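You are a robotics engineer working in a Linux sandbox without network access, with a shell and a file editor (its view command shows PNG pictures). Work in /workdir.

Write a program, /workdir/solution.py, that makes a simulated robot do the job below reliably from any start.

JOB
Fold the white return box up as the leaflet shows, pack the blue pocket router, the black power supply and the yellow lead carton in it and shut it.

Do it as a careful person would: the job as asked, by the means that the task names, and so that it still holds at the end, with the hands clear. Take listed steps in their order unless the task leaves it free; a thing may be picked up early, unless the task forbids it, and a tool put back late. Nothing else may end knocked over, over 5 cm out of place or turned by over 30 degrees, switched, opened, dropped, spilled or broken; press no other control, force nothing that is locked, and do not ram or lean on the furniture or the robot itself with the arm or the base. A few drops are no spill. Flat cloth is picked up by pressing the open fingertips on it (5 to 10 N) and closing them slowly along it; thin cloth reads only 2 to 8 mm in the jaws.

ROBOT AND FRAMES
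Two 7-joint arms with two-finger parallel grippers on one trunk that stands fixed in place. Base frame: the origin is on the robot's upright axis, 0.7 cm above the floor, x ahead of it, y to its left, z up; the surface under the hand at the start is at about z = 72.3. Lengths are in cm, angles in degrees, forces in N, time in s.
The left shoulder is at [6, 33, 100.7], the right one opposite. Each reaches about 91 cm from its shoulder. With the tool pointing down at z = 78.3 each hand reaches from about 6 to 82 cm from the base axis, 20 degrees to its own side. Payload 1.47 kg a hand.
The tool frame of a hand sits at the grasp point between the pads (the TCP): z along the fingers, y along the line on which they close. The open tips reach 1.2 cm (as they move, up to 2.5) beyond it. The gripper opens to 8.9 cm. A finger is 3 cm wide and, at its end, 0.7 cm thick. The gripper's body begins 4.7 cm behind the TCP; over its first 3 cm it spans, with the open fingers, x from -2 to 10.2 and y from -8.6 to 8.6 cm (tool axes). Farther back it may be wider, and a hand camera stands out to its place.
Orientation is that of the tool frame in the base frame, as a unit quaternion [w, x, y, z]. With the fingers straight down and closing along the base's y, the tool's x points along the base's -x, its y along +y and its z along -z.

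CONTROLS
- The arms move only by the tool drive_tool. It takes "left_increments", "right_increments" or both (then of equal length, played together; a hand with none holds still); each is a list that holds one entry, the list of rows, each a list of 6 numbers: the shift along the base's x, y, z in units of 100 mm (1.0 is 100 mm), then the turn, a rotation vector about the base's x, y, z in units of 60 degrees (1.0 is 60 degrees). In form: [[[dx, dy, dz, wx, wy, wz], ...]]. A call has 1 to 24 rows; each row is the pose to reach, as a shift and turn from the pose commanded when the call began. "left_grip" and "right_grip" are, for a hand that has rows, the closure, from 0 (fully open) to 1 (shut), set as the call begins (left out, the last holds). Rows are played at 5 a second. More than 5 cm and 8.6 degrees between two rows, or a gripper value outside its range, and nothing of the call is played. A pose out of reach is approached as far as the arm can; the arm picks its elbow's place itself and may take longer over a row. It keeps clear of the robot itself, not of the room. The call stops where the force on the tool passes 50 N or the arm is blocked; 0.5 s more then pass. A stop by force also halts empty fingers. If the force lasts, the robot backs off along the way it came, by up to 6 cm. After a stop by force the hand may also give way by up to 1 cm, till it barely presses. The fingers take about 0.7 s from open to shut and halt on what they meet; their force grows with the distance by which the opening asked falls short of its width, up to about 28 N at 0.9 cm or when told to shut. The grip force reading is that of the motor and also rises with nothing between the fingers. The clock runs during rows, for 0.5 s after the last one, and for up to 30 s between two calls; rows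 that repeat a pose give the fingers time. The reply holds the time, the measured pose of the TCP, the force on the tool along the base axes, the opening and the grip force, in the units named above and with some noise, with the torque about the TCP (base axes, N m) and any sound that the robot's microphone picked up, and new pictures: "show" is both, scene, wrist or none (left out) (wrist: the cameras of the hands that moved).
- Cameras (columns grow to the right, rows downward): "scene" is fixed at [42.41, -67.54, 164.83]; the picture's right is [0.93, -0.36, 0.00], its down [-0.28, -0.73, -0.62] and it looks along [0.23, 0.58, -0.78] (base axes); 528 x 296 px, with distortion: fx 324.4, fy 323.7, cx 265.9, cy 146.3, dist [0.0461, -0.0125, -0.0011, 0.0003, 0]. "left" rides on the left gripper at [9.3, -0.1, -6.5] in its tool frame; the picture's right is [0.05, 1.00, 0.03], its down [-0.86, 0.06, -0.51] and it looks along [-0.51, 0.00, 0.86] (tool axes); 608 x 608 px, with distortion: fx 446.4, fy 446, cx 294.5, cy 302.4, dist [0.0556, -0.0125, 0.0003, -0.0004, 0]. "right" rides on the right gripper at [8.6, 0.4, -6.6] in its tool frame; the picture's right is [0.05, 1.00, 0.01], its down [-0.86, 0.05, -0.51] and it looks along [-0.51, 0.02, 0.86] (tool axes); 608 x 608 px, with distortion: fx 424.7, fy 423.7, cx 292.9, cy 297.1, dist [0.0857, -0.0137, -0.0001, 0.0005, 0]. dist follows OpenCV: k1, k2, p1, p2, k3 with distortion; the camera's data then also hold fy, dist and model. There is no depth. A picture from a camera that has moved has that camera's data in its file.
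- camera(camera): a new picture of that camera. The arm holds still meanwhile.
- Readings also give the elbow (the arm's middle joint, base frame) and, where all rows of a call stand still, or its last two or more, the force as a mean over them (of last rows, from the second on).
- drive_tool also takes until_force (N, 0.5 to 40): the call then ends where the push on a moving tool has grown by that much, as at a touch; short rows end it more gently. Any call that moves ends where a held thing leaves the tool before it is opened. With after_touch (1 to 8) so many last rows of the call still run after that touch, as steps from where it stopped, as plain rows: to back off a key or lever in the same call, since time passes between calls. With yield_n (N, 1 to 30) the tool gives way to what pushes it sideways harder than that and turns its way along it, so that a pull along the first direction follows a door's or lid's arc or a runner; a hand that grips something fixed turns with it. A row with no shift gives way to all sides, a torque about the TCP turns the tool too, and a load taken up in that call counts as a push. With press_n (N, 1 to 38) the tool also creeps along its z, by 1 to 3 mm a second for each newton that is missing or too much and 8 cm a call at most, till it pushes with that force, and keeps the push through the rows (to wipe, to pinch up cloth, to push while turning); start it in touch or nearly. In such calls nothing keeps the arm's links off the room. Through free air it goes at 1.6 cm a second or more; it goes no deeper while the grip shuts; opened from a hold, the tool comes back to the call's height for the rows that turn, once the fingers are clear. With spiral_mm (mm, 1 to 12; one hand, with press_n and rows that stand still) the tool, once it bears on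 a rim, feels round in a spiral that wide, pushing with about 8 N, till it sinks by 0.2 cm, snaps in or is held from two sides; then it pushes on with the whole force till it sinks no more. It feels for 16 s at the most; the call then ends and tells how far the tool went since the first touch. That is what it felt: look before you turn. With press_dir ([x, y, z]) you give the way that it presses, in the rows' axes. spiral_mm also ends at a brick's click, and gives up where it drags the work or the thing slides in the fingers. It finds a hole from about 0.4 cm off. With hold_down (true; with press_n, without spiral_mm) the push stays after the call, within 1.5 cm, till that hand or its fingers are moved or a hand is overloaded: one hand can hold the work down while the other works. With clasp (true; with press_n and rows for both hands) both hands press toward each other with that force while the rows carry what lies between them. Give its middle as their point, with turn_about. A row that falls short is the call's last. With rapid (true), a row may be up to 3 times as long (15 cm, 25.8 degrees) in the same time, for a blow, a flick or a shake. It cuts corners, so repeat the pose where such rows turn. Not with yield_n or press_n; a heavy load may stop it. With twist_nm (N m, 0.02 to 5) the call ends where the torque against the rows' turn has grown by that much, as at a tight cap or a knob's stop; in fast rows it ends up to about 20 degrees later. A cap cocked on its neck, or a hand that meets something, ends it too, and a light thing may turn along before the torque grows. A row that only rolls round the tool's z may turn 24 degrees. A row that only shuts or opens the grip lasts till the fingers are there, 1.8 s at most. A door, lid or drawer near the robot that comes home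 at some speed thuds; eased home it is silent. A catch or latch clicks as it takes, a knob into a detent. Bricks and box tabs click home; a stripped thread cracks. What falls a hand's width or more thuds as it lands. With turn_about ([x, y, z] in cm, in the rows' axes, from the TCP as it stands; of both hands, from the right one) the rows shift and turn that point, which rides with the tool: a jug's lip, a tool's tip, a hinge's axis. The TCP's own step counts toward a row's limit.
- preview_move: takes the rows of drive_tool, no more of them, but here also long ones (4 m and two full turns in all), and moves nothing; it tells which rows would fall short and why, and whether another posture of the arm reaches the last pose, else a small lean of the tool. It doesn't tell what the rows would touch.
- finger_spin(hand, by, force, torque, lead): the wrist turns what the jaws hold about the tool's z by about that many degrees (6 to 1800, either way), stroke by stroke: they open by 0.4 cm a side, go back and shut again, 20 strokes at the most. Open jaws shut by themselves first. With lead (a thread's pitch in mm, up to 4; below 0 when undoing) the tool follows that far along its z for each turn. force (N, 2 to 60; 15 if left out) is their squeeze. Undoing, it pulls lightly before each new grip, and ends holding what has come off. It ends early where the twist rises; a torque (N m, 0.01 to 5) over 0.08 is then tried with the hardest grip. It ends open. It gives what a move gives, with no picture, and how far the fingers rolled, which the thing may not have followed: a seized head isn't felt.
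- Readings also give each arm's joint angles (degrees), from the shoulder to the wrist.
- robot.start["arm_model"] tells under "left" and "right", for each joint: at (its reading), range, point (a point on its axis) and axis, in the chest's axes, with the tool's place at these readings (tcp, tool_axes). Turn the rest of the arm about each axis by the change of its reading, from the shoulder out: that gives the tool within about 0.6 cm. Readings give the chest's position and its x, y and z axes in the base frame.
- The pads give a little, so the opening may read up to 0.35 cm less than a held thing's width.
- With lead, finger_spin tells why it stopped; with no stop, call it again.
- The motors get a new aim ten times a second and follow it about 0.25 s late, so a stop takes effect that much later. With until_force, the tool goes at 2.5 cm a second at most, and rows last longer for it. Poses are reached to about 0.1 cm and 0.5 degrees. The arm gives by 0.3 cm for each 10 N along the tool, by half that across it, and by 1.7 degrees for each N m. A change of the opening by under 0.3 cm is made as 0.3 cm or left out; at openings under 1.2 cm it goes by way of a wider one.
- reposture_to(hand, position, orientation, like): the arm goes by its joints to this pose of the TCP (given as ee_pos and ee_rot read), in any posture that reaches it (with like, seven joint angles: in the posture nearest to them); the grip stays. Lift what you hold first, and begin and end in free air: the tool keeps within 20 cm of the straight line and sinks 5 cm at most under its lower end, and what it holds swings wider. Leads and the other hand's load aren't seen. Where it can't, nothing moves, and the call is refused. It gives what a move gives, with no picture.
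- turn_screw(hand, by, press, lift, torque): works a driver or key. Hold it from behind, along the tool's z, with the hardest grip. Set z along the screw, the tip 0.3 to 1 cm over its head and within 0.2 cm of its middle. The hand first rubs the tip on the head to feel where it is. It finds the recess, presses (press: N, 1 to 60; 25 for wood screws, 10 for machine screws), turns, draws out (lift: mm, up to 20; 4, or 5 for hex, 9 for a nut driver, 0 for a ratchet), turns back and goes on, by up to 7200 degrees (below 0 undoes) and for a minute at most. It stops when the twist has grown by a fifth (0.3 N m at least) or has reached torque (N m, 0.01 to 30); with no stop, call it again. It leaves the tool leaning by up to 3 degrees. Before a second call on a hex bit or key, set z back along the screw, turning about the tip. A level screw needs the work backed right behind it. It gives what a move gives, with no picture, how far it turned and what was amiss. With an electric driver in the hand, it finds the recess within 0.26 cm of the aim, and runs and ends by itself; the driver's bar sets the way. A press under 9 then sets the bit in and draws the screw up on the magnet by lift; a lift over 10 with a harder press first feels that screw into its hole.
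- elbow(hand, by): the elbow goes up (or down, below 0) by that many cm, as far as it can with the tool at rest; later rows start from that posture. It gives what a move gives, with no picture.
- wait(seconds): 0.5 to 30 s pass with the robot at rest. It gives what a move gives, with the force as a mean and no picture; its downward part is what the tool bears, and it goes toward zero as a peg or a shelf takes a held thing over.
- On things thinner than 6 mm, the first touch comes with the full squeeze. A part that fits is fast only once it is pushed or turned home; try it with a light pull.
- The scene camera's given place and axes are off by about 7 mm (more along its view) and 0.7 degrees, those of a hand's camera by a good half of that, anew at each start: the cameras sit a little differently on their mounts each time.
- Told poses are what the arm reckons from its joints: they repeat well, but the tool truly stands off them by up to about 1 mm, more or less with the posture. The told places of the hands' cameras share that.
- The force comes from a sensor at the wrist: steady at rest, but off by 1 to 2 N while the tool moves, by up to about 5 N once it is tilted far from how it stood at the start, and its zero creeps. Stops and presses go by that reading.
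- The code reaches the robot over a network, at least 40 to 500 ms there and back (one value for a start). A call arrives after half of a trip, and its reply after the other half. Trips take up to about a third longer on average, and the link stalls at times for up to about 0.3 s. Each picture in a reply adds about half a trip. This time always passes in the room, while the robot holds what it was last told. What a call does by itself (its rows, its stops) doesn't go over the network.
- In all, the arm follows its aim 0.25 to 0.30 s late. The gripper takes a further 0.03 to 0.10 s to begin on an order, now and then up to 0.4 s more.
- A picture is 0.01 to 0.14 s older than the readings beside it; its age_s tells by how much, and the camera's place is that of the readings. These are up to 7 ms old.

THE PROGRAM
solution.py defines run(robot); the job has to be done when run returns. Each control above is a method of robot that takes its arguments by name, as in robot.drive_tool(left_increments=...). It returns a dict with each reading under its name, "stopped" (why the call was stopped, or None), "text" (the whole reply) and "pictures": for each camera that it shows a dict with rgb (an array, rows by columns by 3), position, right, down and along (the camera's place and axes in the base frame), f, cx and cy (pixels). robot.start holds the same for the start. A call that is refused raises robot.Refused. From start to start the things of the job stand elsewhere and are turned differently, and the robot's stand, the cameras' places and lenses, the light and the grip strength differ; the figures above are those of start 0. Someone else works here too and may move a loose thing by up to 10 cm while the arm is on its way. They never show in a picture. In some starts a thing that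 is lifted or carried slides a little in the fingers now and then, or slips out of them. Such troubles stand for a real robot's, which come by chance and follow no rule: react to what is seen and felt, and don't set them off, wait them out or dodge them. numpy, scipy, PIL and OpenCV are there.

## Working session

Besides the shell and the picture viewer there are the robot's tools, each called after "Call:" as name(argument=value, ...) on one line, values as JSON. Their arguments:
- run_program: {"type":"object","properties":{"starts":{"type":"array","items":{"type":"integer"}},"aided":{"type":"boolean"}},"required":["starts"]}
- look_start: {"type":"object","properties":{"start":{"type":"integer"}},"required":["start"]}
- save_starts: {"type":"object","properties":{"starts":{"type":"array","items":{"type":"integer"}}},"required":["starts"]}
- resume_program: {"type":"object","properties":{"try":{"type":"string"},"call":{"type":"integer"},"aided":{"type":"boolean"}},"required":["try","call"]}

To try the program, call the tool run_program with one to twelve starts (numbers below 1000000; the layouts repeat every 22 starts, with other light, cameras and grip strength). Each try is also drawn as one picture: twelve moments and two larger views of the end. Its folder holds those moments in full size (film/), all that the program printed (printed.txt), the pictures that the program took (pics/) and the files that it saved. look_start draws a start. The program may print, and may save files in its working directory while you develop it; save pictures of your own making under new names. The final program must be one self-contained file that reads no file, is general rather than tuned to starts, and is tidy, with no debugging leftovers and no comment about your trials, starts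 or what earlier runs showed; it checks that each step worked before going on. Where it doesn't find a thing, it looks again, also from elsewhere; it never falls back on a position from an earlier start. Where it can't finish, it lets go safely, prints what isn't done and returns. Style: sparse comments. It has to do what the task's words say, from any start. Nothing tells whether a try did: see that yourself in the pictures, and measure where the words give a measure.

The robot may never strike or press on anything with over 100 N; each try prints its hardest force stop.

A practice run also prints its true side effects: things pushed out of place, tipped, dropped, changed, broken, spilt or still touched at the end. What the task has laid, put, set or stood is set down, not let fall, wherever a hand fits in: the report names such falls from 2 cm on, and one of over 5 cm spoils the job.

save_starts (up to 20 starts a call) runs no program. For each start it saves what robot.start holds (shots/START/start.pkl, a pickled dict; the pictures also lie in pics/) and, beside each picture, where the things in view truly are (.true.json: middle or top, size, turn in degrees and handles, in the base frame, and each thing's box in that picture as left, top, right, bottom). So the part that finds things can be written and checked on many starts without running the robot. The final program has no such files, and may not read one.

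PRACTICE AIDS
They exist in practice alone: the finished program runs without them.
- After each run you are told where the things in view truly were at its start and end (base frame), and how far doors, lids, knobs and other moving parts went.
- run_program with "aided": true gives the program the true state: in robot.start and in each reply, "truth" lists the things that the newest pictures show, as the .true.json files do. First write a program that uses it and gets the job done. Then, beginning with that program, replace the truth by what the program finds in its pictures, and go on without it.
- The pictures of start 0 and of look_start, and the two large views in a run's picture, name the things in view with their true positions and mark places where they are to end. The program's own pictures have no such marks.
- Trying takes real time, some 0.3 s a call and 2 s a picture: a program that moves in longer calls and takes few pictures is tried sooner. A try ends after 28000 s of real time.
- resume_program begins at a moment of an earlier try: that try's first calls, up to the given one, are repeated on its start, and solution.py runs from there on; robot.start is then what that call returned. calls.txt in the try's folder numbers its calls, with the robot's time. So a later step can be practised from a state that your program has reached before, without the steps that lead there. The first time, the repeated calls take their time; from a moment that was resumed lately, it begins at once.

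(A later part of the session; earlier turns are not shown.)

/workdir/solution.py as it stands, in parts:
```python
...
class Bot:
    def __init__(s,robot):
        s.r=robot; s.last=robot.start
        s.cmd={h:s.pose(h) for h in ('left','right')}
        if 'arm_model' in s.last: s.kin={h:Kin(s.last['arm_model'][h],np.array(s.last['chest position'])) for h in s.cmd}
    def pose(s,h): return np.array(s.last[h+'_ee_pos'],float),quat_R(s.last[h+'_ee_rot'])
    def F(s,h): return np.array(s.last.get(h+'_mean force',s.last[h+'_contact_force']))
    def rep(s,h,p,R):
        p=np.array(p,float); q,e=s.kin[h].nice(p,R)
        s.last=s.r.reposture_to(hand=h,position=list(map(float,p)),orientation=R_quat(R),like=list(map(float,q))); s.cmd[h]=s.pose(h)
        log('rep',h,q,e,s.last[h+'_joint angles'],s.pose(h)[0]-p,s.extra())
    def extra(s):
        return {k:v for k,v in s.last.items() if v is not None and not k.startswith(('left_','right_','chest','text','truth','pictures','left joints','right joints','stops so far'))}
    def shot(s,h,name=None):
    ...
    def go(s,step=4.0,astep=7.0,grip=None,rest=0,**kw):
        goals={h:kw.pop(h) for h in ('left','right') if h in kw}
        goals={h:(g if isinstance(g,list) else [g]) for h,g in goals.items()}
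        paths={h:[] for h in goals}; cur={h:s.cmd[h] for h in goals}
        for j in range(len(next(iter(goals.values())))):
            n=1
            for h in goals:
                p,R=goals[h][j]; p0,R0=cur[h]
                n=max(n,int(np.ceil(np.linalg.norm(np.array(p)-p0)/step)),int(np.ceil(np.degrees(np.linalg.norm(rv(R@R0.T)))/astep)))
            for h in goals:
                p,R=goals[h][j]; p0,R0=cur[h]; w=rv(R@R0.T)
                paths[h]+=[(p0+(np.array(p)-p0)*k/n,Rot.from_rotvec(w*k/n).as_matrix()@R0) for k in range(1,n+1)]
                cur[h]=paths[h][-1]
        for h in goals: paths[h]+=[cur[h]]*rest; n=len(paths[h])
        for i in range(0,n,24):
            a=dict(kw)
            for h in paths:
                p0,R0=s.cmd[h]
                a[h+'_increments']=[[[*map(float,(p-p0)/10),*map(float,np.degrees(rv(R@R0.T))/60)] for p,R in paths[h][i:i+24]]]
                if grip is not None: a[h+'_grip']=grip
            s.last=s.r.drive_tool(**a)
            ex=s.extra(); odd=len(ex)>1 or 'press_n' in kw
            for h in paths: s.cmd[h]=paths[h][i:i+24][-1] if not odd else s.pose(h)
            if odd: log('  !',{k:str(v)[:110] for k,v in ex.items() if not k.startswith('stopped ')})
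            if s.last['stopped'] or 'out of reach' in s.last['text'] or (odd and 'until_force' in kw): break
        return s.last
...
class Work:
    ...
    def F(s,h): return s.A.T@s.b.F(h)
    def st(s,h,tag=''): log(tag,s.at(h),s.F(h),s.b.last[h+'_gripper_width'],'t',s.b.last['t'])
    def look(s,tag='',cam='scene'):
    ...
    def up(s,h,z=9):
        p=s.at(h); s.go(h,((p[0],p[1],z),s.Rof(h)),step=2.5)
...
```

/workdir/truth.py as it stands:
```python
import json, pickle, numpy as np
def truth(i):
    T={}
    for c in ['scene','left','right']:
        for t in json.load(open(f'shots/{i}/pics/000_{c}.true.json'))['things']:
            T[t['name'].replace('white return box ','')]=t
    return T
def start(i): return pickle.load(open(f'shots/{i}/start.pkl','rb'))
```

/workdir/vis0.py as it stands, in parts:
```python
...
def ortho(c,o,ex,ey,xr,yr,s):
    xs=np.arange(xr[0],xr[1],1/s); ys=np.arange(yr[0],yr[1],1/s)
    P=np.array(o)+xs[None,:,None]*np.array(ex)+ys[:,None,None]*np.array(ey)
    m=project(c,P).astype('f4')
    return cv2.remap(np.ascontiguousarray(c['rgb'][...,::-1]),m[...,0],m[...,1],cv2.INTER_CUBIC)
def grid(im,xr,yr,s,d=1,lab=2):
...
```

```bash
cd /workdir
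cat > core.py <<'E'
"""Folds the return box, packs the three things into it and shuts the lid."""
import cv2
import numpy as np
from scipy.spatial.transform import Rotation

X, Y, Z = np.eye(3)
SIDE = {'left': 1, 'right': -1}
TIP = 2.43
END = np.array([0, 0, TIP])
JOINT_STIFFNESS = np.array([1570, 1200, 732, 740, 639, 788, 1e4]) * 100


class Failed(Exception):
    """A step did not work."""


def vec(*a):
    return np.array(a, float)


def norm(a):
    return float(np.linalg.norm(a))


def cs(deg):
    return np.cos(np.radians(deg)), np.sin(np.radians(deg))


def wrap(deg, period=360):
    return (deg + period / 2) % period - period / 2


def heading(d):
    return float(np.degrees(np.arctan2(d[1], d[0])))


def from_rotvec(w):
    return cv2.Rodrigues(np.array(w, float))[0]


def to_rotvec(R):
    return Rotation.from_matrix(R).as_rotvec()


def rot(axis, deg):
    return from_rotvec(np.radians(deg) * np.asarray(axis))


def down(camera, toward=0, lean=0):
    """Fingers down, the camera at one azimuth and the hand leaning toward another."""
    return rot(rot(Z, toward) @ Y, lean) @ rot(Z, camera) @ np.diag([1., -1, -1])


def split_turn(R):
    """The camera's azimuth and the lean, as a rotation vector."""
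    camera = heading((R[0, 0] - R[1, 1], R[1, 0] + R[0, 1]))
    return camera, to_rotvec(R @ down(camera).T)


class Arm:
    def __init__(self, model, chest):
        self.at = np.array(model['at'])
        self.points = np.array(model['point']) + chest
        self.axes = np.array(model['axis'])
        self.tcp = np.array(model['tcp']) + chest
        self.shoulder = self.points[0]

    def chain(self, angles):
        R, t, points, axes = np.eye(3), np.zeros(3), [], []
        for p, a, turn in zip(self.points, self.axes, angles - self.at):
            p, a = R @ p + t, R @ a
            points.append(p)
            axes.append(a)
            Q = rot(a, turn)
            R, t = Q @ R, Q @ (t - p) + p
        return R @ self.tcp + t, np.array(points), np.array(axes)

    def roll(self, pose):
        """The arm's bearing, and the camera's azimuth within the wrist's range about it."""
        bearing = heading(pose[0] - self.shoulder)
        return bearing, bearing + wrap(split_turn(pose[1])[0] - bearing)

    def spare_reach(self, pose):
        p, z = pose[0] - self.shoulder, pose[1][:, 2]
        out = p - z * (p @ z)
        return 64.9 - norm(p - 24.7 * z - 7.6 * out / norm(out))


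class Hands:
    """Both arms, in the base frame. A pose is the TCP's position and its rotation matrix."""

    def __init__(self, robot):
        self.robot = robot
        self.last = robot.start
        chest = np.array(self.last['chest position'])
        self.arm = {h: Arm(self.last['arm_model'][h], chest) for h in SIDE}
        self.aim = {h: self.pose(h) for h in SIDE}
        self.zero = {h: np.zeros(3) for h in SIDE}
        self.heard = ''

    def pose(self, h):
        w, x, y, z = self.last[h + '_ee_rot']
        return vec(*self.last[h + '_ee_pos']), Rotation.from_quat([x, y, z, w]).as_matrix()

    def force(self, h):
        return vec(*self.last.get(h + '_mean force', self.last[h + '_contact_force'])) - self.zero[h]

    def tare(self, h):
        self.zero[h] = self.zero[h] + self.force(h)

    def opening(self, h):
        return self.last[h + '_gripper_width']

    def pressing(self, h, pose, force):
        """The aim at which the springy arm stands at this pose and exerts this force."""
        tcp, points, axes = self.arm[h].chain(np.array(self.last[h + '_joint angles']))
        z = pose[1][:, 2]
        give = np.cross(axes, tcp + TIP * z - points) @ force / JOINT_STIFFNESS
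        shift = np.cross(axes, tcp - points).T @ give + .021 * force + .011 * z * (z @ force)
        return pose[0] + shift, from_rotvec(axes.T @ give) @ pose[1]

    def between(self, h, a, b, n):
        az0, az1 = self.arm[h].roll(a)[1], self.arm[h].roll(b)[1]
        lean0, lean1 = split_turn(a[1])[1], split_turn(b[1])[1]
        return [(a[0] + t * (b[0] - a[0]), from_rotvec(lean0 + t * (lean1 - lean0)) @ down(az0 + t * (az1 - az0)))
                for t in np.arange(1, n + 1) / n]

    def rows_needed(self, h, a, b, step):
        turn = abs(self.arm[h].roll(a)[1] - self.arm[h].roll(b)[1])
        turn += np.degrees(norm(split_turn(a[1])[1] - split_turn(b[1])[1]))
        return int(np.ceil(max(norm(b[0] - a[0]) / step, turn / 8, 1)))

    def move(self, goals, step=4., rest=0, grip=None, **options):
        """Drives each hand through its poses. Tells whether an asked-for touch ended the move."""
        paths = {h: [self.aim[h]] for h in goals}
        for poses in zip(*goals.values()):
            n = max(self.rows_needed(h, paths[h][-1], pose, step) for h, pose in zip(goals, poses))
            for h, pose in zip(goals, poses):
                paths[h] += self.between(h, paths[h][-1], pose, n)
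        paths = {h: path[1:] + path[-1:] * rest for h, path in paths.items()}
        total = len(next(iter(paths.values())))
        for rows in np.array_split(np.arange(total), -(-total // 24)):
            call = dict(options)
            for h, path in paths.items():
                p, R = self.aim[h]
                call[h + '_increments'] = [[np.r_[(path[i][0] - p) / 10, np.degrees(to_rotvec(path[i][1] @ R.T)) / 60].tolist()
                                            for i in rows]]
                if grip is not None:
                    call[h + '_grip'] = float(np.clip(grip, 0, 1))
            self.note(self.robot.drive_tool(**call))
            self.aim.update({h: path[rows[-1]] for h, path in paths.items()})
            trouble = self.last['stopped'] or ('out of reach' in self.last['text'] and 'a pose was out of reach')
            if trouble:
                self.aim = {h: self.pose(h) for h in SIDE}
                if 'until_force' in options and self.last['stopped']:
                    return True
                raise Failed(trouble)
        return False

    def note(self, reply):
        self.last = reply
        self.heard += str(reply.get('heard') or '')

    def wait(self, seconds):
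        self.note(self.robot.wait(seconds=seconds))

    def elbow_up(self, h, pose):
        """Goes to a pose in free air in the plain posture with the elbow up."""
        bearing, camera = self.arm[h].roll(pose)
        sign = np.sign(self.arm[h].axes[0][2])
        like = vec(sign * bearing, 10, 0, 90, 0, 80, sign * (bearing - camera))
        x, y, z, w = Rotation.from_matrix(pose[1]).as_quat().tolist()
        try:
            self.note(self.robot.reposture_to(hand=h, position=pose[0].tolist(), orientation=[w, x, y, z], like=like.tolist()))
            self.aim[h] = self.pose(h)
        except self.robot.Refused:
            self.move({h: [pose]})

    def picture(self, camera):
        return self.robot.camera(camera=camera)['pictures'][camera]


E
cat > dev.py <<'E'
import pickle
np.set_printoptions(precision=2,suppress=True,linewidth=200)
_LOG=[]
def log(*a):
    if not _LOG: _LOG.append(open('log.txt','w'))
    print(*a,file=_LOG[0],flush=True)
def tr(r): return {t['name'].replace('white return box ',''):t for t in r.get('truth',[])}
E
cat > exp.py <<'E'
def run(robot):
    H=Hands(robot); T0=tr(robot.start); D=[(c,robot.start['pictures'][c],H.pose(c) if c!='scene' else None,{h:H.pose(h) for h in SIDE},8.9) for c in ('left','right','scene')]
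    def snap(cams=('left','right')):
        for c in cams:
            r=robot.camera(camera=c); T0.update(tr(r)); D.append((c,r['pictures'][c],H.pose(c) if c!='scene' else None,{h:H.pose(h) for h in SIDE},0))
    for h,s in SIDE.items():
        H.elbow_up(h,(vec(55,38*s,113),down(90*s,-90*s,12))); log(H.last[h+'_joint angles'],H.last['t'])
    H.move({h:[H.aim[h]] for h in SIDE},grip=1,rest=3); snap(('left','right','scene'))
    c=np.array(T0['back wall']['pivot']); c[0]=min(c[0],56)
    H.move({h:[(c+vec(0,18*s,20),down(90*s))] for h,s in SIDE.items()},rest=1); snap()
    H.move({h:[(c+vec(6,14*s,22),down(10*s))] for h,s in SIDE.items()},rest=1); snap()
    log([H.last[h+'_joint angles'] for h in SIDE])
    pickle.dump((D,T0),open('survey.pkl','wb'))
    # how a touch and a far pose are reported
    h='left'; H.move({h:[(c+vec(0,14*s,22),down(90*s))] for h,s in SIDE.items()})
    p=np.array(T0['back wall']['pivot'])+[0,4,0]; H.move({h:[(p+5*Z,down(90))]})
    r=robot.drive_tool(left_increments=[[[0,0,-.03*k,0,0,0] for k in range(1,14)]],until_force=3); log({k:v for k,v in r.items() if k not in('truth','pictures','text') and not k.startswith(('right','chest'))})
E
cat core.py dev.py exp.py > solution.py
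```

```text
(no output)
```

Call:
run_program(starts=[0,2,11,13,16,20,21], aided=true)

```text
start 0: the program ran to its end; ended at 31 s after 15 calls; force stops 0; side effects: return box is still touched; picture: runs/042_start0/film.png
truly, at the start (base frame, cm): white return box middle [63.9, -1.4, 72.5], turned 174.0 degrees; blue pocket router middle [82.5, -45.6, 73.4], turned 157.0 degrees; white return box inside top [63.8, -1.5, 72.6], turned 174.0 degrees; black power supply middle [54.5, -35.6, 73.6], turned 69.0 degrees; yellow lead carton middle [57.2, 31.9, 73.5], turned 151.0 degrees; white return box right lid wing middle [50.4, -21.0, 72.5], turned to 0.0 degrees (shut 90.0, open 0.0); white return box right front ear middle [52.5, 10.5, 72.5], turned to -0.0 degrees (shut 90.0, open 0.0); white return box right back ear middle [50.4, -10.6, 72.5], turned to 0.0 degrees (shut 90.0, open 0.0); white return box right side middle [51.4, -0.1, 72.5], turned to 0.0 degrees (shut 90.0, open 0.0); white return box lid middle [61.9, -21.8, 72.5], turned to 0.0 degrees (shut 90.0, open 0.0); white return box lid flap middle [60.9, -31.3, 72.5], turned to 0.0 degrees (shut 90.0, open 0.0); white return box front wall middle [64.9, 9.1, 72.5], turned to -0.0 degrees (shut 90.0, open 0.0); white return box wall top middle [65.2, 11.8, 72.5], turned to -0.0 degrees (shut 90.0, open 0.0); white return box back wall middle [62.8, -11.8, 72.5], turned to -0.0 degrees (shut 90.0, open 0.0); white return box inner wall middle [65.4, 14.4, 72.5], turned to 0.0 degrees (shut 90.0, open 0.0); white return box left lid wing middle [73.3, -23.2, 72.5], turned to 0.0 degrees (shut 90.0, open 0.0)
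truly, at the end (base frame, cm): white return box middle [63.9, -1.4, 72.5], turned 174.0 degrees; blue pocket router middle [82.5, -45.6, 73.4], turned 157.0 degrees; white return box inside top [63.9, -1.5, 72.6], turned 174.0 degrees; black power supply middle [54.5, -35.6, 73.6], turned 69.0 degrees; yellow lead carton middle [57.2, 31.9, 73.5], turned 151.0 degrees; white return box back wall middle [62.8, -11.8, 72.5], turned to 0.0 degrees (shut 90.0, open 0.0); white return box right side middle [51.4, -0.1, 72.5], turned to 0.0 degrees (shut 90.0, open 0.0); white return box left side middle [76.3, -2.6, 72.5], turned to 0.0 degrees (shut 90.0, open 0.0); white return box right back ear middle [50.4, -10.6, 72.5], turned to 0.0 degrees (shut 90.0, open 0.0); white return box left back ear middle [75.3, -13.0, 72.5], turned to 0.0 degrees (shut 90.0, open 0.0); white return box front wall middle [64.9, 9.1, 72.5], turned to 0.0 degrees (shut 90.0, open 0.0); white return box lid middle [61.9, -21.8, 72.5], turned to -0.0 degrees (shut 90.0, open 0.0); white return box wall top middle [65.2, 11.8, 72.5], turned to -0.0 degrees (shut 90.0, open 0.0); white return box right front ear middle [52.5, 10.5, 72.5], turned to 0.0 degrees (shut 90.0, open 0.0); white return box left front ear middle [77.4, 8.1, 72.5], turned to 0.0 degrees (shut 90.0, open 0.0); white return box right lid wing middle [50.4, -21.0, 72.5], turned to 0.0 degrees (shut 90.0, open 0.0)
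truly, parts that move: white return box right lid wing turns from 90 (shut) to 0 (open) degrees: 0 at the start, 0 to 0 on the way, 0 at the end; white return box right front ear turns from 90 (shut) to 0 (open) degrees: -0 at the start, -0 to -0 on the way, 0 at the end; white return box right back ear turns from 90 (shut) to 0 (open) degrees: 0 at the start, 0 to 0 on the way, 0 at the end; white return box right side turns from 90 (shut) to 0 (open) degrees: 0 at the start, 0 to 0 on the way, 0 at the end; white return box lid turns from 90 (shut) to 0 (open) degrees: 0 at the start, 0 to 0 on the way, -0 at the end; white return box lid flap turns from 90 (shut) to 0 (open) degrees: 0 at the start, 0 to 0 on the way, 0 at the end; white return box front wall turns from 90 (shut) to 0 (open) degrees: -0 at the start, -0 to -0 on the way, 0 at the end; white return box wall top turns from 90 (shut) to 0 (open) degrees: -0 at the start, -0 to -0 on the way, -0 at the end

start 2: the program ran to its end; ended at 26 s after 15 calls; force stops 0; side effects: return box back is still touched; return box lid is still touched; picture: runs/042_start2/film.png
truly, at the start (base frame, cm): white return box middle [58.9, -15.7, 73.9], turned 30.0 degrees; blue pocket router middle [62.4, 25.1, 74.9], turned 30.0 degrees; white return box inside top [58.8, -15.5, 74.0], turned 30.0 degrees; black power supply middle [70.1, -54.4, 74.9], turned -107.0 degrees; yellow lead carton middle [56.9, -41.6, 74.8], turned -106.0 degrees; white return box left front ear middle [53.3, -31.2, 73.9], turned to -0.0 degrees (shut 90.0, open 0.0); white return box left lid wing middle [38.6, -3.3, 73.9], turned to 0.0 degrees (shut 90.0, open 0.0); white return box lid flap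 middle [44.0, 10.5, 73.9], turned to 0.0 degrees (shut 90.0, open 0.0); white return box lid middle [48.7, 2.2, 73.9], turned to 0.0 degrees (shut 90.0, open 0.0); white return box left side middle [48.0, -21.9, 73.9], turned to 0.0 degrees (shut 90.0, open 0.0); white return box left back ear middle [42.8, -12.8, 73.9], turned to 0.0 degrees (shut 90.0, open 0.0); white return box back wall middle [53.7, -6.5, 73.9], turned to -0.0 degrees (shut 90.0, open 0.0); white return box right lid wing middle [58.6, 8.1, 73.9], turned to 0.0 degrees (shut 90.0, open 0.0); white return box front wall middle [64.1, -24.8, 73.9], turned to -0.0 degrees (shut 90.0, open 0.0); white return box wall top middle [65.4, -27.2, 73.9], turned to -0.0 degrees (shut 90.0, open 0.0); white return box inner wall middle [66.7, -29.5, 73.9], turned to -0.0 degrees (shut 90.0, open 0.0)
truly, at the end (base frame, cm): white return box middle [58.9, -15.7, 73.9], turned 30.0 degrees; blue pocket router middle [62.4, 25.1, 74.9], turned 30.0 degrees; white return box inside top [58.8, -15.6, 74.1], turned 30.0 degrees; black power supply middle [70.1, -54.4, 74.9], turned -107.0 degrees; yellow lead carton middle [56.9, -41.6, 74.8], turned -106.0 degrees; white return box back wall middle [53.7, -6.6, 73.9], turned to -0.0 degrees (shut 90.0, open 0.0); white return box lid middle [48.7, 2.1, 73.9], turned to 0.0 degrees (shut 90.0, open 0.0); white return box right back ear middle [64.6, -0.4, 73.9], turned to 0.0 degrees (shut 90.0, open 0.0); white return box right lid wing middle [58.6, 8.1, 73.9], turned to 0.0 degrees (shut 90.0, open 0.0); white return box left back ear middle [42.9, -12.8, 73.9], turned to 0.0 degrees (shut 90.0, open 0.0); white return box right side middle [69.8, -9.5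, 73.9], turned to 0.0 degrees (shut 90.0, open 0.0); white return box left lid wing middle [38.6, -3.3, 73.9], turned to -0.0 degrees (shut 90.0, open 0.0); white return box lid flap middle [44.0, 10.4, 73.9], turned to -0.0 degrees (shut 90.0, open 0.0); white return box left side middle [48.0, -21.9, 73.9], turned to 0.0 degrees (shut 90.0, open 0.0); white return box front wall middle [64.1, -24.9, 73.9], turned to 0.0 degrees (shut 90.0, open 0.0); white return box left front ear middle [53.4, -31.2, 73.9], turned to 0.0 degrees (shut 90.0, open 0.0)
truly, parts that move: white return box left front ear turns from 90 (shut) to 0 (open) degrees: -0 at the start, -0 to -0 on the way, 0 at the end; white return box left lid wing turns from 90 (shut) to 0 (open) degrees: 0 at the start, 0 to 0 on the way, -0 at the end; white return box lid flap turns from 90 (shut) to 0 (open) degrees: 0 at the start, 0 to 0 on the way, -0 at the end; white return box lid turns from 90 (shut) to 0 (open) degrees: 0 at the start, 0 to 0 on the way, 0 at the end; white return box left side turns from 90 (shut) to 0 (open) degrees: 0 at the start, 0 to 0 on the way, 0 at the end; white return box left back ear turns from 90 (shut) to 0 (open) degrees: 0 at the start, 0 to 0 on the way, 0 at the end; white return box back wall turns from 90 (shut) to 0 (open) degrees: -0 at the start, -0 to -0 on the way, -0 at the end; white return box right lid wing turns from 90 (shut) to 0 (open) degrees: 0 at the start, 0 to 0 on the way, 0 at the end

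start 11: the program ran to its end; ended at 28 s after 15 calls; force stops 0; side effects: return box back is still touched; picture: runs/042_start11/film.png
truly, at the start (base frame, cm): white return box middle [40.8, -0.9, 74.0], turned -23.0 degrees; blue pocket router middle [39.0, -32.4, 75.0], turned 88.0 degrees; white return box inside top [40.8, -0.7, 74.2], turned -23.0 degrees; black power supply middle [32.6, 32.7, 75.1], turned -109.0 degrees; yellow lead carton middle [57.3, -25.2, 74.9], turned 116.0 degrees; white return box back wall middle [44.9, 8.8, 74.0], turned to -0.0 degrees (shut 90.0, open 0.0); white return box lid middle [48.9, 18.0, 74.0], turned to 0.0 degrees (shut 90.0, open 0.0); white return box right front ear middle [48.0, -15.7, 74.0], turned to -0.0 degrees (shut 90.0, open 0.0); white return box inner wall middle [34.5, -15.4, 74.0], turned to 0.0 degrees (shut 90.0, open 0.0); white return box left back ear middle [33.4, 13.7, 74.0], turned to 0.0 degrees (shut 90.0, open 0.0); white return box wall top middle [35.5, -13.0, 74.0], turned to -0.0 degrees (shut 90.0, open 0.0); white return box front wall middle [36.6, -10.5, 74.0], turned to -0.0 degrees (shut 90.0, open 0.0); white return box left lid wing middle [38.4, 22.8, 74.0], turned to 0.0 degrees (shut 90.0, open 0.0); white return box right back ear middle [56.4, 3.8, 74.0], turned to 0.0 degrees (shut 90.0, open 0.0); white return box right lid wing middle [59.6, 13.7, 74.0], turned to 0.0 degrees (shut 90.0, open 0.0); white return box left side middle [29.3, 4.1, 74.0], turned to 0.0 degrees (shut 90.0, open 0.0)
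truly, at the end (base frame, cm): white return box middle [40.8, -0.9, 74.0], turned -23.0 degrees; blue pocket router middle [39.0, -32.4, 75.0], turned 88.0 degrees; white return box inside top [40.9, -0.7, 74.2], turned -23.0 degrees; black power supply middle [32.6, 32.7, 75.1], turned -109.0 degrees; white return box back wall middle [45.0, 8.8, 74.0], turned to -0.0 degrees (shut 90.0, open 0.0); white return box lid middle [48.9, 18.0, 74.0], turned to 0.0 degrees (shut 90.0, open 0.0); white return box left back ear middle [33.5, 13.7, 74.0], turned to 0.0 degrees (shut 90.0, open 0.0); white return box left lid wing middle [38.5, 22.8, 74.0], turned to 0.0 degrees (shut 90.0, open 0.0); white return box right back ear middle [56.4, 3.8, 74.0], turned to 0.0 degrees (shut 90.0, open 0.0); white return box right lid wing middle [59.6, 13.7, 74.0], turned to 0.0 degrees (shut 90.0, open 0.0); white return box left side middle [29.3, 4.1, 74.0], turned to 0.0 degrees (shut 90.0, open 0.0); white return box right side middle [52.3, -5.9, 74.0], turned to 0.0 degrees (shut 90.0, open 0.0); white return box lid flap middle [52.7, 26.7, 74.0], turned to -0.0 degrees (shut 90.0, open 0.0); white return box front wall middle [36.6, -10.6, 74.0], turned to 0.0 degrees (shut 90.0, open 0.0); white return box right front ear middle [48.0, -15.7, 74.0], turned to 0.0 degrees (shut 90.0, open 0.0); white return box wall top middle [35.6, -13.0, 74.0], turned to 0.0 degrees (shut 90.0, open 0.0)
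truly, parts that move: white return box back wall turns from 90 (shut) to 0 (open) degrees: -0 at the start, -0 to -0 on the way, -0 at the end; white return box lid turns from 90 (shut) to 0 (open) degrees: 0 at the start, 0 to 0 on the way, 0 at the end; white return box right front ear turns from 90 (shut) to 0 (open) degrees: -0 at the start, -0 to -0 on the way, 0 at the end; white return box inner wall turns from 90 (shut) to 0 (open) degrees: 0 at the start, 0 to 0 on the way, 0 at the end; white return box left back ear turns from 90 (shut) to 0 (open) degrees: 0 at the start, 0 to 0 on the way, 0 at the end; white return box wall top turns from 90 (shut) to 0 (open) degrees: -0 at the start, -0 to -0 on the way, 0 at the end; white return box front wall turns from 90 (shut) to 0 (open) degrees: -0 at the start, -0 to -0 on the way, 0 at the end; white return box left lid wing turns from 90 (shut) to 0 (open) degrees: 0 at the start, 0 to 0 on the way, 0 at the end

start 13: the program ran to its end; ended at 35 s after 15 calls; force stops 0; side effects: return box back is still touched; picture: runs/042_start13/film.png
truly, at the start (base frame, cm): white return box middle [57.1, 6.0, 73.5], turned 38.0 degrees; blue pocket router middle [58.5, 51.3, 74.5], turned -66.0 degrees; white return box inside top [57.0, 6.2, 73.7], turned 38.0 degrees; black power supply middle [57.1, -19.2, 74.6], turned 50.0 degrees; yellow lead carton middle [65.3, -28.3, 74.5], turned 58.0 degrees; white return box lid middle [44.5, 22.3, 73.5], turned to -0.0 degrees (shut 90.0, open 0.0); white return box lid flap middle [38.6, 29.8, 73.5], turned to 0.0 degrees (shut 90.0, open 0.0); white return box left lid wing middle [35.2, 15.4, 73.5], turned to 0.0 degrees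 (shut 90.0, open 0.0); white return box left front ear middle [53.8, -10.1, 73.5], turned to -0.0 degrees (shut 90.0, open 0.0); white return box left side middle [47.2, -1.6, 73.5], turned to 0.0 degrees (shut 90.0, open 0.0); white return box back wall middle [50.6, 14.4, 73.5], turned to -0.0 degrees (shut 90.0, open 0.0); white return box right lid wing middle [53.4, 29.6, 73.5], turned to 0.0 degrees (shut 90.0, open 0.0); white return box left back ear middle [40.8, 6.6, 73.5], turned to 0.0 degrees (shut 90.0, open 0.0); white return box right back ear middle [60.5, 22.0, 73.5], turned to 0.0 degrees (shut 90.0, open 0.0); white return box front wall middle [63.5, -2.3, 73.5], turned to -0.0 degrees (shut 90.0, open 0.0); white return box wall top middle [65.2, -4.4, 73.5], turned to -0.0 degrees (shut 90.0, open 0.0)
truly, at the end (base frame, cm): white return box middle [57.1, 6.0, 73.5], turned 38.0 degrees; blue pocket router middle [58.5, 51.3, 74.5], turned -66.0 degrees; white return box inside top [57.0, 6.2, 73.7], turned 38.0 degrees; yellow lead carton middle [65.3, -28.3, 74.5], turned 58.0 degrees; white return box back wall middle [50.6, 14.4, 73.5], turned to -0.0 degrees (shut 90.0, open 0.0); white return box lid middle [44.5, 22.2, 73.5], turned to 0.0 degrees (shut 90.0, open 0.0); white return box right back ear middle [60.5, 22.0, 73.5], turned to 0.0 degrees (shut 90.0, open 0.0); white return box right lid wing middle [53.4, 29.5, 73.5], turned to 0.0 degrees (shut 90.0, open 0.0); white return box left back ear middle [40.8, 6.6, 73.5], turned to 0.0 degrees (shut 90.0, open 0.0); white return box right side middle [67.0, 13.7, 73.5], turned to 0.0 degrees (shut 90.0, open 0.0); white return box left lid wing middle [35.2, 15.4, 73.5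], turned to 0.0 degrees (shut 90.0, open 0.0); white return box left side middle [47.2, -1.6, 73.5], turned to 0.0 degrees (shut 90.0, open 0.0); white return box lid flap middle [38.6, 29.8, 73.5], turned to -0.0 degrees (shut 90.0, open 0.0); white return box front wall middle [63.5, -2.3, 73.5], turned to 0.0 degrees (shut 90.0, open 0.0); white return box left front ear middle [53.8, -10.1, 73.5], turned to 0.0 degrees (shut 90.0, open 0.0); white return box right front ear middle [73.5, 5.2, 73.5], turned to 0.0 degrees (shut 90.0, open 0.0)
truly, parts that move: white return box lid turns from 90 (shut) to 0 (open) degrees: -0 at the start, -0 to -0 on the way, 0 at the end; white return box lid flap turns from 90 (shut) to 0 (open) degrees: 0 at the start, 0 to 0 on the way, -0 at the end; white return box left lid wing turns from 90 (shut) to 0 (open) degrees: 0 at the start, 0 to 0 on the way, 0 at the end; white return box left front ear turns from 90 (shut) to 0 (open) degrees: -0 at the start, -0 to -0 on the way, 0 at the end; white return box left side turns from 90 (shut) to 0 (open) degrees: 0 at the start, 0 to 0 on the way, 0 at the end; white return box back wall turns from 90 (shut) to 0 (open) degrees: -0 at the start, -0 to -0 on the way, -0 at the end; white return box right lid wing turns from 90 (shut) to 0 (open) degrees: 0 at the start, 0 to 0 on the way, 0 at the end; white return box left back ear turns from 90 (shut) to 0 (open) degrees: 0 at the start, 0 to 0 on the way, 0 at the end

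start 16: the program ran to its end; ended at 27 s after 15 calls; force stops 0; side effects: return box is still touched; picture: runs/042_start16/film.png
truly, at the start (base frame, cm): white return box middle [58.9, 12.7, 72.3], turned 136.0 degrees; blue pocket router middle [60.0, -29.3, 73.3], turned -98.0 degrees; white return box inside top [58.8, 12.6, 72.4], turned 136.0 degrees; black power supply middle [75.7, -10.1, 73.3], turned 35.0 degrees; yellow lead carton middle [48.0, 47.8, 73.3], turned 110.0 degrees; white return box lid flap middle [38.1, -9.1, 72.3], turned to -0.0 degrees (shut 90.0, open 0.0); white return box left lid wing middle [52.8, -10.3, 72.3], turned to 0.0 degrees (shut 90.0, open 0.0); white return box lid middle [44.7, -2.2, 72.3], turned to -0.0 degrees (shut 90.0, open 0.0); white return box left back ear middle [60.7, -3.5, 72.3], turned to 0.0 degrees (shut 90.0, open 0.0); white return box right side middle [49.9, 21.3, 72.3], turned to 0.0 degrees (shut 90.0, open 0.0); white return box right back ear middle [42.7, 13.8, 72.3], turned to 0.0 degrees (shut 90.0, open 0.0); white return box back wall middle [51.6, 5.1, 72.3], turned to -0.0 degrees (shut 90.0, open 0.0); white return box right lid wing middle [36.2, 5.6, 72.3], turned to 0.0 degrees (shut 90.0, open 0.0); white return box right front ear middle [57.3, 29.1, 72.3], turned to -0.0 degrees (shut 90.0, open 0.0); white return box left side middle [68.0, 4.0, 72.3], turned to 0.0 degrees (shut 90.0, open 0.0); white return box front wall middle [66.2, 20.3, 72.3], turned to -0.0 degrees (shut 90.0, open 0.0)
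truly, at the end (base frame, cm): white return box middle [59.0, 12.7, 72.3], turned 136.0 degrees; white return box inside top [58.8, 12.5, 72.4], turned 136.0 degrees; black power supply middle [75.7, -10.1, 73.3], turned 35.0 degrees; yellow lead carton middle [48.0, 47.8, 73.3], turned 110.0 degrees; white return box back wall middle [51.7, 5.1, 72.3], turned to 0.0 degrees (shut 90.0, open 0.0); white return box right back ear middle [42.7, 13.7, 72.3], turned to 0.0 degrees (shut 90.0, open 0.0); white return box right side middle [49.9, 21.3, 72.3], turned to 0.0 degrees (shut 90.0, open 0.0); white return box lid middle [44.8, -2.2, 72.3], turned to -0.0 degrees (shut 90.0, open 0.0); white return box front wall middle [66.2, 20.3, 72.3], turned to 0.0 degrees (shut 90.0, open 0.0); white return box left back ear middle [60.7, -3.5, 72.3], turned to 0.0 degrees (shut 90.0, open 0.0); white return box left side middle [68.0, 4.0, 72.3], turned to 0.0 degrees (shut 90.0, open 0.0); white return box right lid wing middle [36.2, 5.6, 72.3], turned to 0.0 degrees (shut 90.0, open 0.0); white return box wall top middle [68.1, 22.2, 72.3], turned to -0.0 degrees (shut 90.0, open 0.0); white return box right front ear middle [57.3, 29.1, 72.3], turned to 0.0 degrees (shut 90.0, open 0.0); white return box left lid wing middle [52.9, -10.4, 72.3], turned to 0.0 degrees (shut 90.0, open 0.0); white return box inner wall middle [69.9, 24.1, 72.3], turned to -0.0 degrees (shut 90.0, open 0.0)
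truly, parts that move: white return box lid flap turns from 90 (shut) to 0 (open) degrees: -0 at the start, -0 to -0 on the way, -0 at the end; white return box left lid wing turns from 90 (shut) to 0 (open) degrees: 0 at the start, 0 to 0 on the way, 0 at the end; white return box lid turns from 90 (shut) to 0 (open) degrees: -0 at the start, -0 to -0 on the way, -0 at the end; white return box left back ear turns from 90 (shut) to 0 (open) degrees: 0 at the start, 0 to 0 on the way, 0 at the end; white return box right side turns from 90 (shut) to 0 (open) degrees: 0 at the start, 0 to 0 on the way, 0 at the end; white return box right back ear turns from 90 (shut) to 0 (open) degrees: 0 at the start, 0 to 0 on the way, 0 at the end; white return box back wall turns from 90 (shut) to 0 (open) degrees: -0 at the start, -0 to -0 on the way, 0 at the end; white return box right lid wing turns from 90 (shut) to 0 (open) degrees: 0 at the start, 0 to 0 on the way, 0 at the end

start 20: the program ran to its end; ended at 27 s after 15 calls; force stops 0; side effects: return box lid is still touched; picture: runs/042_start20/film.png
truly, at the start (base frame, cm): white return box middle [58.9, -8.0, 72.9], turned 1.0 degrees; blue pocket router middle [76.1, 37.7, 73.8], turned -34.0 degrees; white return box inside top [58.9, -7.8, 73.1], turned 1.0 degrees; black power supply middle [54.2, -32.8, 73.8], turned 34.0 degrees; yellow lead carton middle [84.0, -28.7, 73.9], turned -141.0 degrees; white return box left front ear middle [46.7, -19.1, 72.9], turned to -0.0 degrees (shut 90.0, open 0.0); white return box inner wall middle [59.3, -23.9, 72.9], turned to 0.0 degrees (shut 90.0, open 0.0); white return box wall top middle [59.3, -21.2, 72.9], turned to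 -0.0 degrees (shut 90.0, open 0.0); white return box front wall middle [59.2, -18.5, 72.9], turned to -0.0 degrees (shut 90.0, open 0.0); white return box left side middle [46.4, -8.3, 72.9], turned to 0.0 degrees (shut 90.0, open 0.0); white return box left lid wing middle [46.9, 12.5, 72.9], turned to 0.0 degrees (shut 90.0, open 0.0); white return box left back ear middle [46.2, 2.1, 72.9], turned to 0.0 degrees (shut 90.0, open 0.0); white return box lid middle [58.4, 12.5, 72.9], turned to 0.0 degrees (shut 90.0, open 0.0); white return box lid flap middle [58.2, 22.1, 72.9], turned to 0.0 degrees (shut 90.0, open 0.0); white return box right front ear middle [71.7, -18.4, 72.9], turned to -0.0 degrees (shut 90.0, open 0.0); white return box back wall middle [58.7, 2.5, 72.9], turned to -0.0 degrees (shut 90.0, open 0.0)
truly, at the end (base frame, cm): white return box middle [59.0, -8.0, 72.9], turned 1.0 degrees; blue pocket router middle [76.1, 37.7, 73.8], turned -34.0 degrees; white return box inside top [59.0, -7.8, 73.1], turned 1.0 degrees; black power supply middle [54.2, -32.8, 73.8], turned 34.0 degrees; white return box back wall middle [58.7, 2.5, 72.9], turned to -0.0 degrees (shut 90.0, open 0.0); white return box lid middle [58.4, 12.5, 72.9], turned to 0.0 degrees (shut 90.0, open 0.0); white return box right back ear middle [71.2, 2.8, 72.9], turned to 0.0 degrees (shut 90.0, open 0.0); white return box left back ear middle [46.2, 2.1, 72.9], turned to 0.0 degrees (shut 90.0, open 0.0); white return box right lid wing middle [69.9, 13.1, 72.9], turned to 0.0 degrees (shut 90.0, open 0.0); white return box left lid wing middle [46.9, 12.5, 72.9], turned to 0.0 degrees (shut 90.0, open 0.0); white return box right side middle [71.5, -7.7, 72.9],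 turned to -0.0 degrees (shut 90.0, open 0.0); white return box left side middle [46.4, -8.3, 72.9], turned to -0.0 degrees (shut 90.0, open 0.0); white return box lid flap middle [58.2, 22.1, 72.9], turned to -0.0 degrees (shut 90.0, open 0.0); white return box front wall middle [59.2, -18.5, 72.9], turned to 0.0 degrees (shut 90.0, open 0.0); white return box wall top middle [59.3, -21.2, 72.9], turned to 0.0 degrees (shut 90.0, open 0.0); white return box inner wall middle [59.4, -23.9, 72.9], turned to 0.0 degrees (shut 90.0, open 0.0)
truly, parts that move: white return box left front ear turns from 90 (shut) to 0 (open) degrees: -0 at the start, -0 to -0 on the way, -0 at the end; white return box inner wall turns from 90 (shut) to 0 (open) degrees: 0 at the start, 0 to 0 on the way, 0 at the end; white return box wall top turns from 90 (shut) to 0 (open) degrees: -0 at the start, -0 to -0 on the way, 0 at the end; white return box front wall turns from 90 (shut) to 0 (open) degrees: -0 at the start, -0 to -0 on the way, 0 at the end; white return box left side turns from 90 (shut) to 0 (open) degrees: 0 at the start, 0 to 0 on the way, -0 at the end; white return box left lid wing turns from 90 (shut) to 0 (open) degrees: 0 at the start, 0 to 0 on the way, 0 at the end; white return box left back ear turns from 90 (shut) to 0 (open) degrees: 0 at the start, 0 to 0 on the way, 0 at the end; white return box lid turns from 90 (shut) to 0 (open) degrees: 0 at the start, 0 to 0 on the way, 0 at the end

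start 21: the program ran to its end; ended at 29 s after 15 calls; force stops 0; side effects: none; picture: runs/042_start21/film.png
truly, at the start (base frame, cm): white return box middle [65.7, -5.4, 73.9], turned 148.0 degrees; blue pocket router middle [56.4, 20.9, 74.9], turned -37.0 degrees; white return box inside top [65.6, -5.5, 74.0], turned 148.0 degrees; black power supply middle [58.5, -46.9, 74.8], turned 116.0 degrees; yellow lead carton middle [74.2, -29.5, 74.9], turned 160.0 degrees; white return box right side middle [55.1, 1.3, 73.9], turned to 0.0 degrees (shut 90.0, open 0.0); white return box lid flap middle [49.7, -30.9, 73.9], turned to 0.0 degrees (shut 90.0, open 0.0); white return box right front ear middle [60.8, 10.4, 73.9], turned to -0.0 degrees (shut 90.0, open 0.0); white return box right back ear middle [49.5, -7.6, 73.9], turned to 0.0 degrees (shut 90.0, open 0.0); white return box lid middle [54.8, -22.8, 73.9], turned to 0.0 degrees (shut 90.0, open 0.0); white return box right lid wing middle [44.9, -16.9, 73.9], turned to 0.0 degrees (shut 90.0, open 0.0); white return box left lid wing middle [64.4, -29.1, 73.9], turned to 0.0 degrees (shut 90.0, open 0.0); white return box front wall middle [71.3, 3.6, 73.9], turned to -0.0 degrees (shut 90.0, open 0.0); white return box wall top middle [72.7, 5.8, 73.9], turned to -0.0 degrees (shut 90.0, open 0.0); white return box back wall middle [60.1, -14.3, 73.9], turned to -0.0 degrees (shut 90.0, open 0.0); white return box inner wall middle [74.1, 8.1, 73.9], turned to 0.0 degrees (shut 90.0, open 0.0)
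truly, at the end (base frame, cm): white return box middle [65.7, -5.4, 73.9], turned 148.0 degrees; blue pocket router middle [56.4, 20.9, 74.9], turned -37.0 degrees; white return box inside top [65.6, -5.5, 74.0], turned 148.0 degrees; black power supply middle [58.5, -46.9, 74.8], turned 116.0 degrees; yellow lead carton middle [74.2, -29.5, 74.9], turned 160.0 degrees; white return box back wall middle [60.1, -14.3, 73.9], turned to 0.0 degrees (shut 90.0, open 0.0); white return box right side middle [55.1, 1.3, 73.9], turned to 0.0 degrees (shut 90.0, open 0.0); white return box right back ear middle [49.6, -7.6, 73.9], turned to 0.0 degrees (shut 90.0, open 0.0); white return box left side middle [76.3, -12.0, 73.9], turned to 0.0 degrees (shut 90.0, open 0.0); white return box front wall middle [71.3, 3.5, 73.9], turned to 0.0 degrees (shut 90.0, open 0.0); white return box left back ear middle [70.7, -20.9, 73.9], turned to 0.0 degrees (shut 90.0, open 0.0); white return box lid middle [54.8, -22.8, 73.9], turned to -0.0 degrees (shut 90.0, open 0.0); white return box wall top middle [72.7, 5.8, 73.9], turned to -0.0 degrees (shut 90.0, open 0.0); white return box right lid wing middle [44.9, -16.9, 73.9], turned to 0.0 degrees (shut 90.0, open 0.0); white return box right front ear middle [60.8, 10.4, 73.9], turned to 0.0 degrees (shut 90.0, open 0.0); white return box inner wall middle [74.1, 8.1, 73.9], turned to -0.0 degrees (shut 90.0, open 0.0)
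truly, parts that move: white return box right side turns from 90 (shut) to 0 (open) degrees: 0 at the start, 0 to 0 on the way, 0 at the end; white return box lid flap turns from 90 (shut) to 0 (open) degrees: 0 at the start, 0 to 0 on the way, 0 at the end; white return box right front ear turns from 90 (shut) to 0 (open) degrees: -0 at the start, -0 to -0 on the way, 0 at the end; white return box right back ear turns from 90 (shut) to 0 (open) degrees: 0 at the start, 0 to 0 on the way, 0 at the end; white return box lid turns from 90 (shut) to 0 (open) degrees: 0 at the start, 0 to 0 on the way, -0 at the end; white return box right lid wing turns from 90 (shut) to 0 (open) degrees: 0 at the start, 0 to 0 on the way, 0 at the end; white return box left lid wing turns from 90 (shut) to 0 (open) degrees: 0 at the start, 0 to 0 on the way, 0 at the end; white return box front wall turns from 90 (shut) to 0 (open) degrees: -0 at the start, -0 to -0 on the way, 0 at the end
```

```bash
cd /workdir && ./L; grep -h -o "out of reach[^']*" -r runs/00*/printed.txt runs/01*/log.txt 2>/dev/null | sort | uniq | head -5
```

```text
runs/042_start21
[11.2, 3.8, -11.7, 86.5, -11.2, 89.8, 89.6] 5.6
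[16.2, 3.7, -16.9, 86.9, -11.0, 89.3, 89.4] 11.3
[[20.5, 36.8, 13.6, 67.7, -8.2, 76.5, 43.3], [10.9, 18.8, -4.6, 94.3, 1.2, 67.3, 15.8]]
{stopped: "stopped in row 10 (L hand): the force on the tool changed by as much as was asked; the commanded pose now lies on the rows line, as far along as the tool got", t: 28.8, L_ee_pos: [61.33, -8.3, 76.48], L_ee_rot: [0.001, 0.706, 0.708, 0.001], L_contact_force: [0.3, -0.2, 0.4], L_wrist_torque: [0.0, 0.01, 0.01], L_gripper_width: 0.0, L_gripper_force: 22.5, L_joint angles: [36.1, 59.0, 1.1, 60.6, -1.2, 60.4, 127.4], L_elbow: [28.41, 16.51, 111.31], "L joints allow a turn about the tools z of": [320.0, -60.0], stopped in row 10 (L hand): "the force on the tool changed by as much as was asked; the commanded pose now lies on the rows line, as far along as the tool got"}
15 28.8 s drive_tool
```

```bash
cd /workdir
cat > /tmp/t.py <<'E'
import pickle,cv2,numpy as np
rows=[]
for i in (0,13,21):
    D,T=pickle.load(open(f'runs/042_start{i}/survey.pkl','rb'))
    rows.append(np.hstack([cv2.resize(D[k][1]['rgb'][...,::-1],(400,400),interpolation=cv2.INTER_AREA) for k in (3,4,6,9)]))
cv2.imwrite('v/a.png',np.vstack(rows)); print({k:v for k,v in D[3][1].items() if k!='rgb'})
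E
python3 /tmp/t.py; grep -rh "reach" runs/00[3-9]*/printed.txt runs/01*/printed.txt | cut -c1-300 | head -3
```

```text
{'position': array([ 55.08,  45.56, 120.92]), 'right': array([ 0.9991, -0.0391, -0.0174]), 'down': array([-0.0293, -0.9203,  0.39  ]), 'along': array([-0.0312, -0.3891, -0.9206]), 'f': 458.5, 'cx': 295.0, 'cy': 303.9, 'fy': 457.8, 'dist': array([ 0.1   , -0.0045,  0.0011, -0.0008,  0.    ]), 'model': 'radial', 'age_s': 0.023}
```

View /workdir/v/a.png

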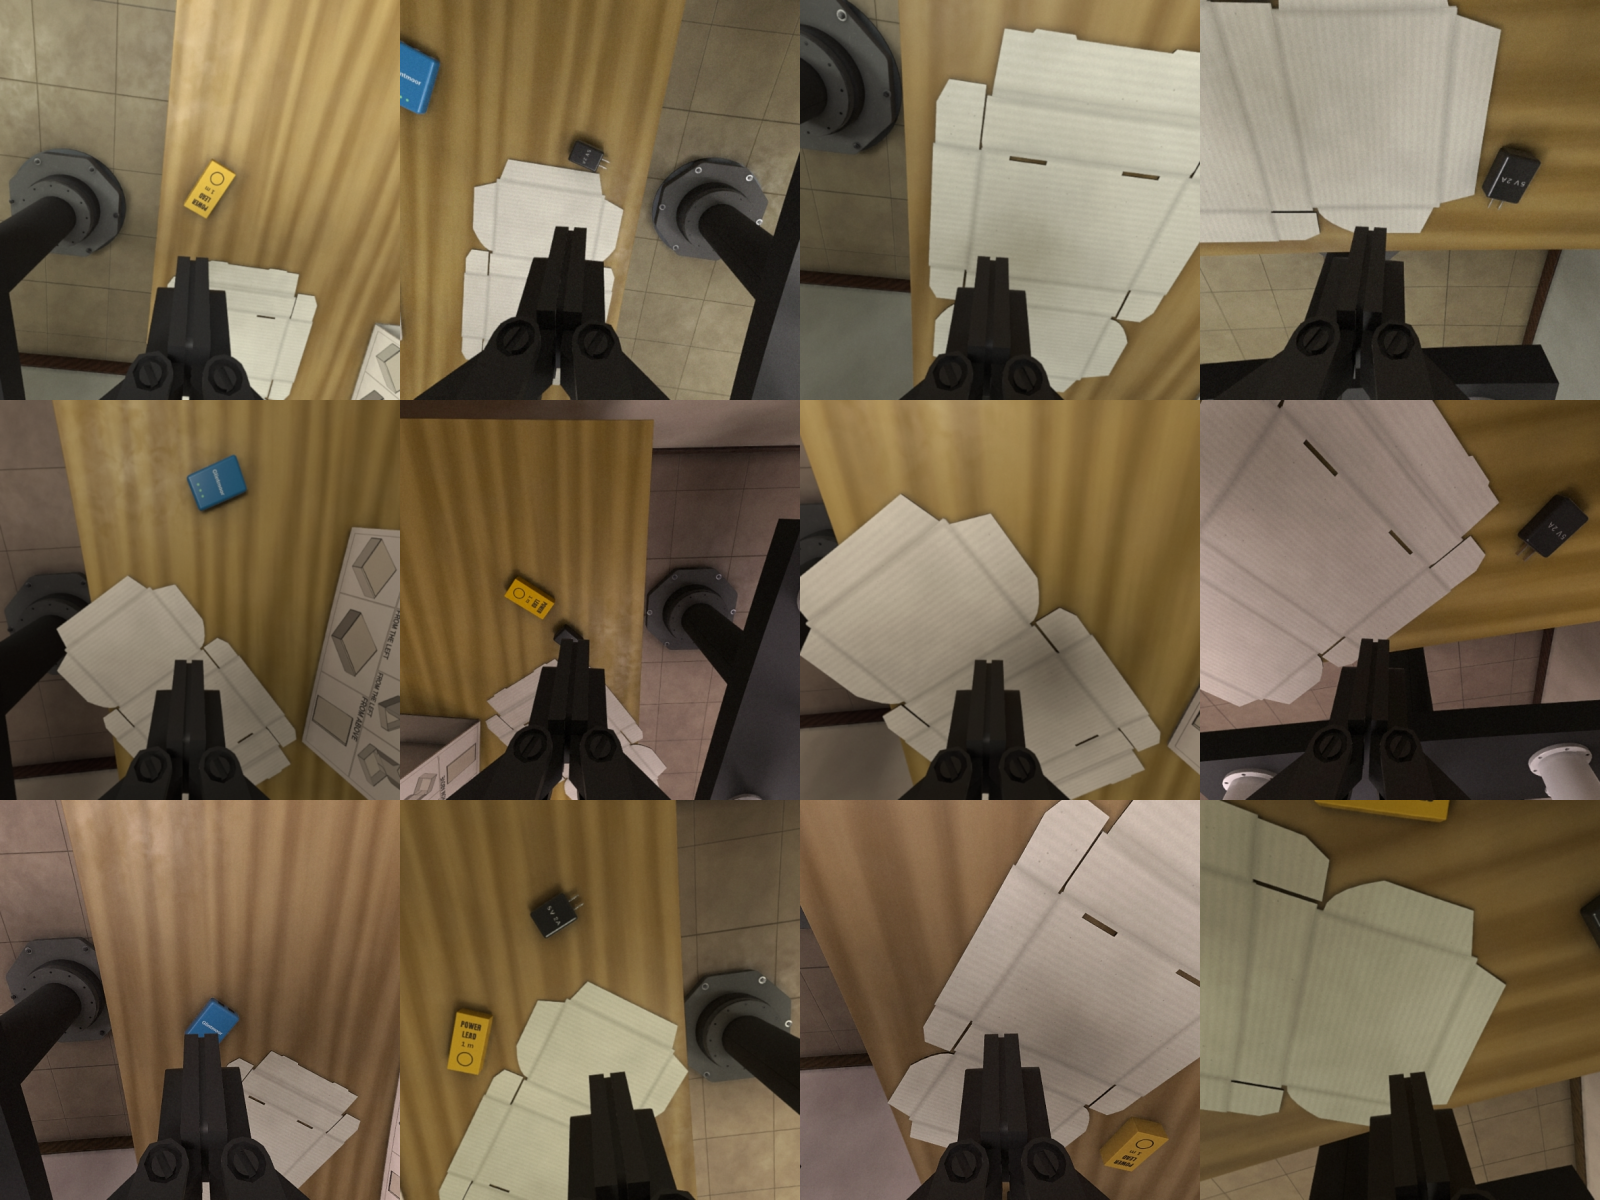

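```bash
cd /workdir && cat > /tmp/t.py <<'E'
import sys; sys.path.insert(0,'/workdir')
from truth import *; from vis0 import *; from core import *
np.set_printoptions(precision=2,suppress=True,linewidth=200)
A=[]
for i in range(30):
    s=start(i)
    for h in SIDE:
        w,x,y,z=s[h+'_ee_rot']; R=Rotation.from_quat([x,y,z,w]).as_matrix(); c=s['pictures'][h]
        A.append([*R.T@(c['position']-s[h+'_ee_pos']),*R.T@c['along'],*R.T@c['right'],c['f'],*c['rgb'].shape[:2],*s[h+'_ee_pos']])
A=np.array(A); print(A.min(0)); print(A.max(0)); print(np.percentile(A,[10,90],axis=0))
for n in ('white return box','lid','lid flap','left lid wing','left side','left front ear','left back ear','front wall','wall top','inner wall','back wall'):
    S=np.array([truth(i)[n]['size'] for i in range(22) if n in truth(i)]); print(n,S.min(0),S.max(0))
D,T=pickle.load(open('runs/042_start20/survey.pkl','rb'))
o=np.array(T['white return box']['centre'])+[0,0,.15]; d=np.array(T['lid flap']['pivot'])-o; d[2]=0; d/=norm(d); u=np.cross(d,Z)
ims=[]
for k,xr in ((7,(-20,7)),(6,(7,34))):
    ims.append(grid(ortho(D[k][1],o,d,u,xr,(0,16),30),xr,(0,16),30))
cv2.imwrite('v/a.png',np.hstack(ims))
E
python3 /tmp/t.py
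```

```text
[  8.48  -0.66  -6.71  -0.59  -0.07   0.81  -0.1    0.99  -0.11 364.7  608.   608.    28.48 -66.16  96.36]
[  9.53   0.6   -6.01  -0.44   0.07   0.9    0.11   1.     0.09 471.5  608.   608.    58.16  31.08 107.89]
[[  8.6   -0.51  -6.64  -0.58  -0.05   0.81  -0.07   0.99  -0.08 373.37 608.   608.    39.17 -33.23  97.61]
 [  9.4    0.5   -6.09  -0.45   0.06   0.89   0.08   1.     0.06 462.72 608.   608.    51.19  19.48 107.05]]
white return box [20.3 16.3  0.3] [20.3 16.3  0.3]Traceback (most recent call last):
  File "/tmp/t.py", line 12, in <module>
    S=np.array([truth(i)[n]['size'] for i in range(22) if n in truth(i)]); print(n,S.min(0),S.max(0))
                ~~~~~~~~~~~^^^^^^^^
KeyError: 'size'
```

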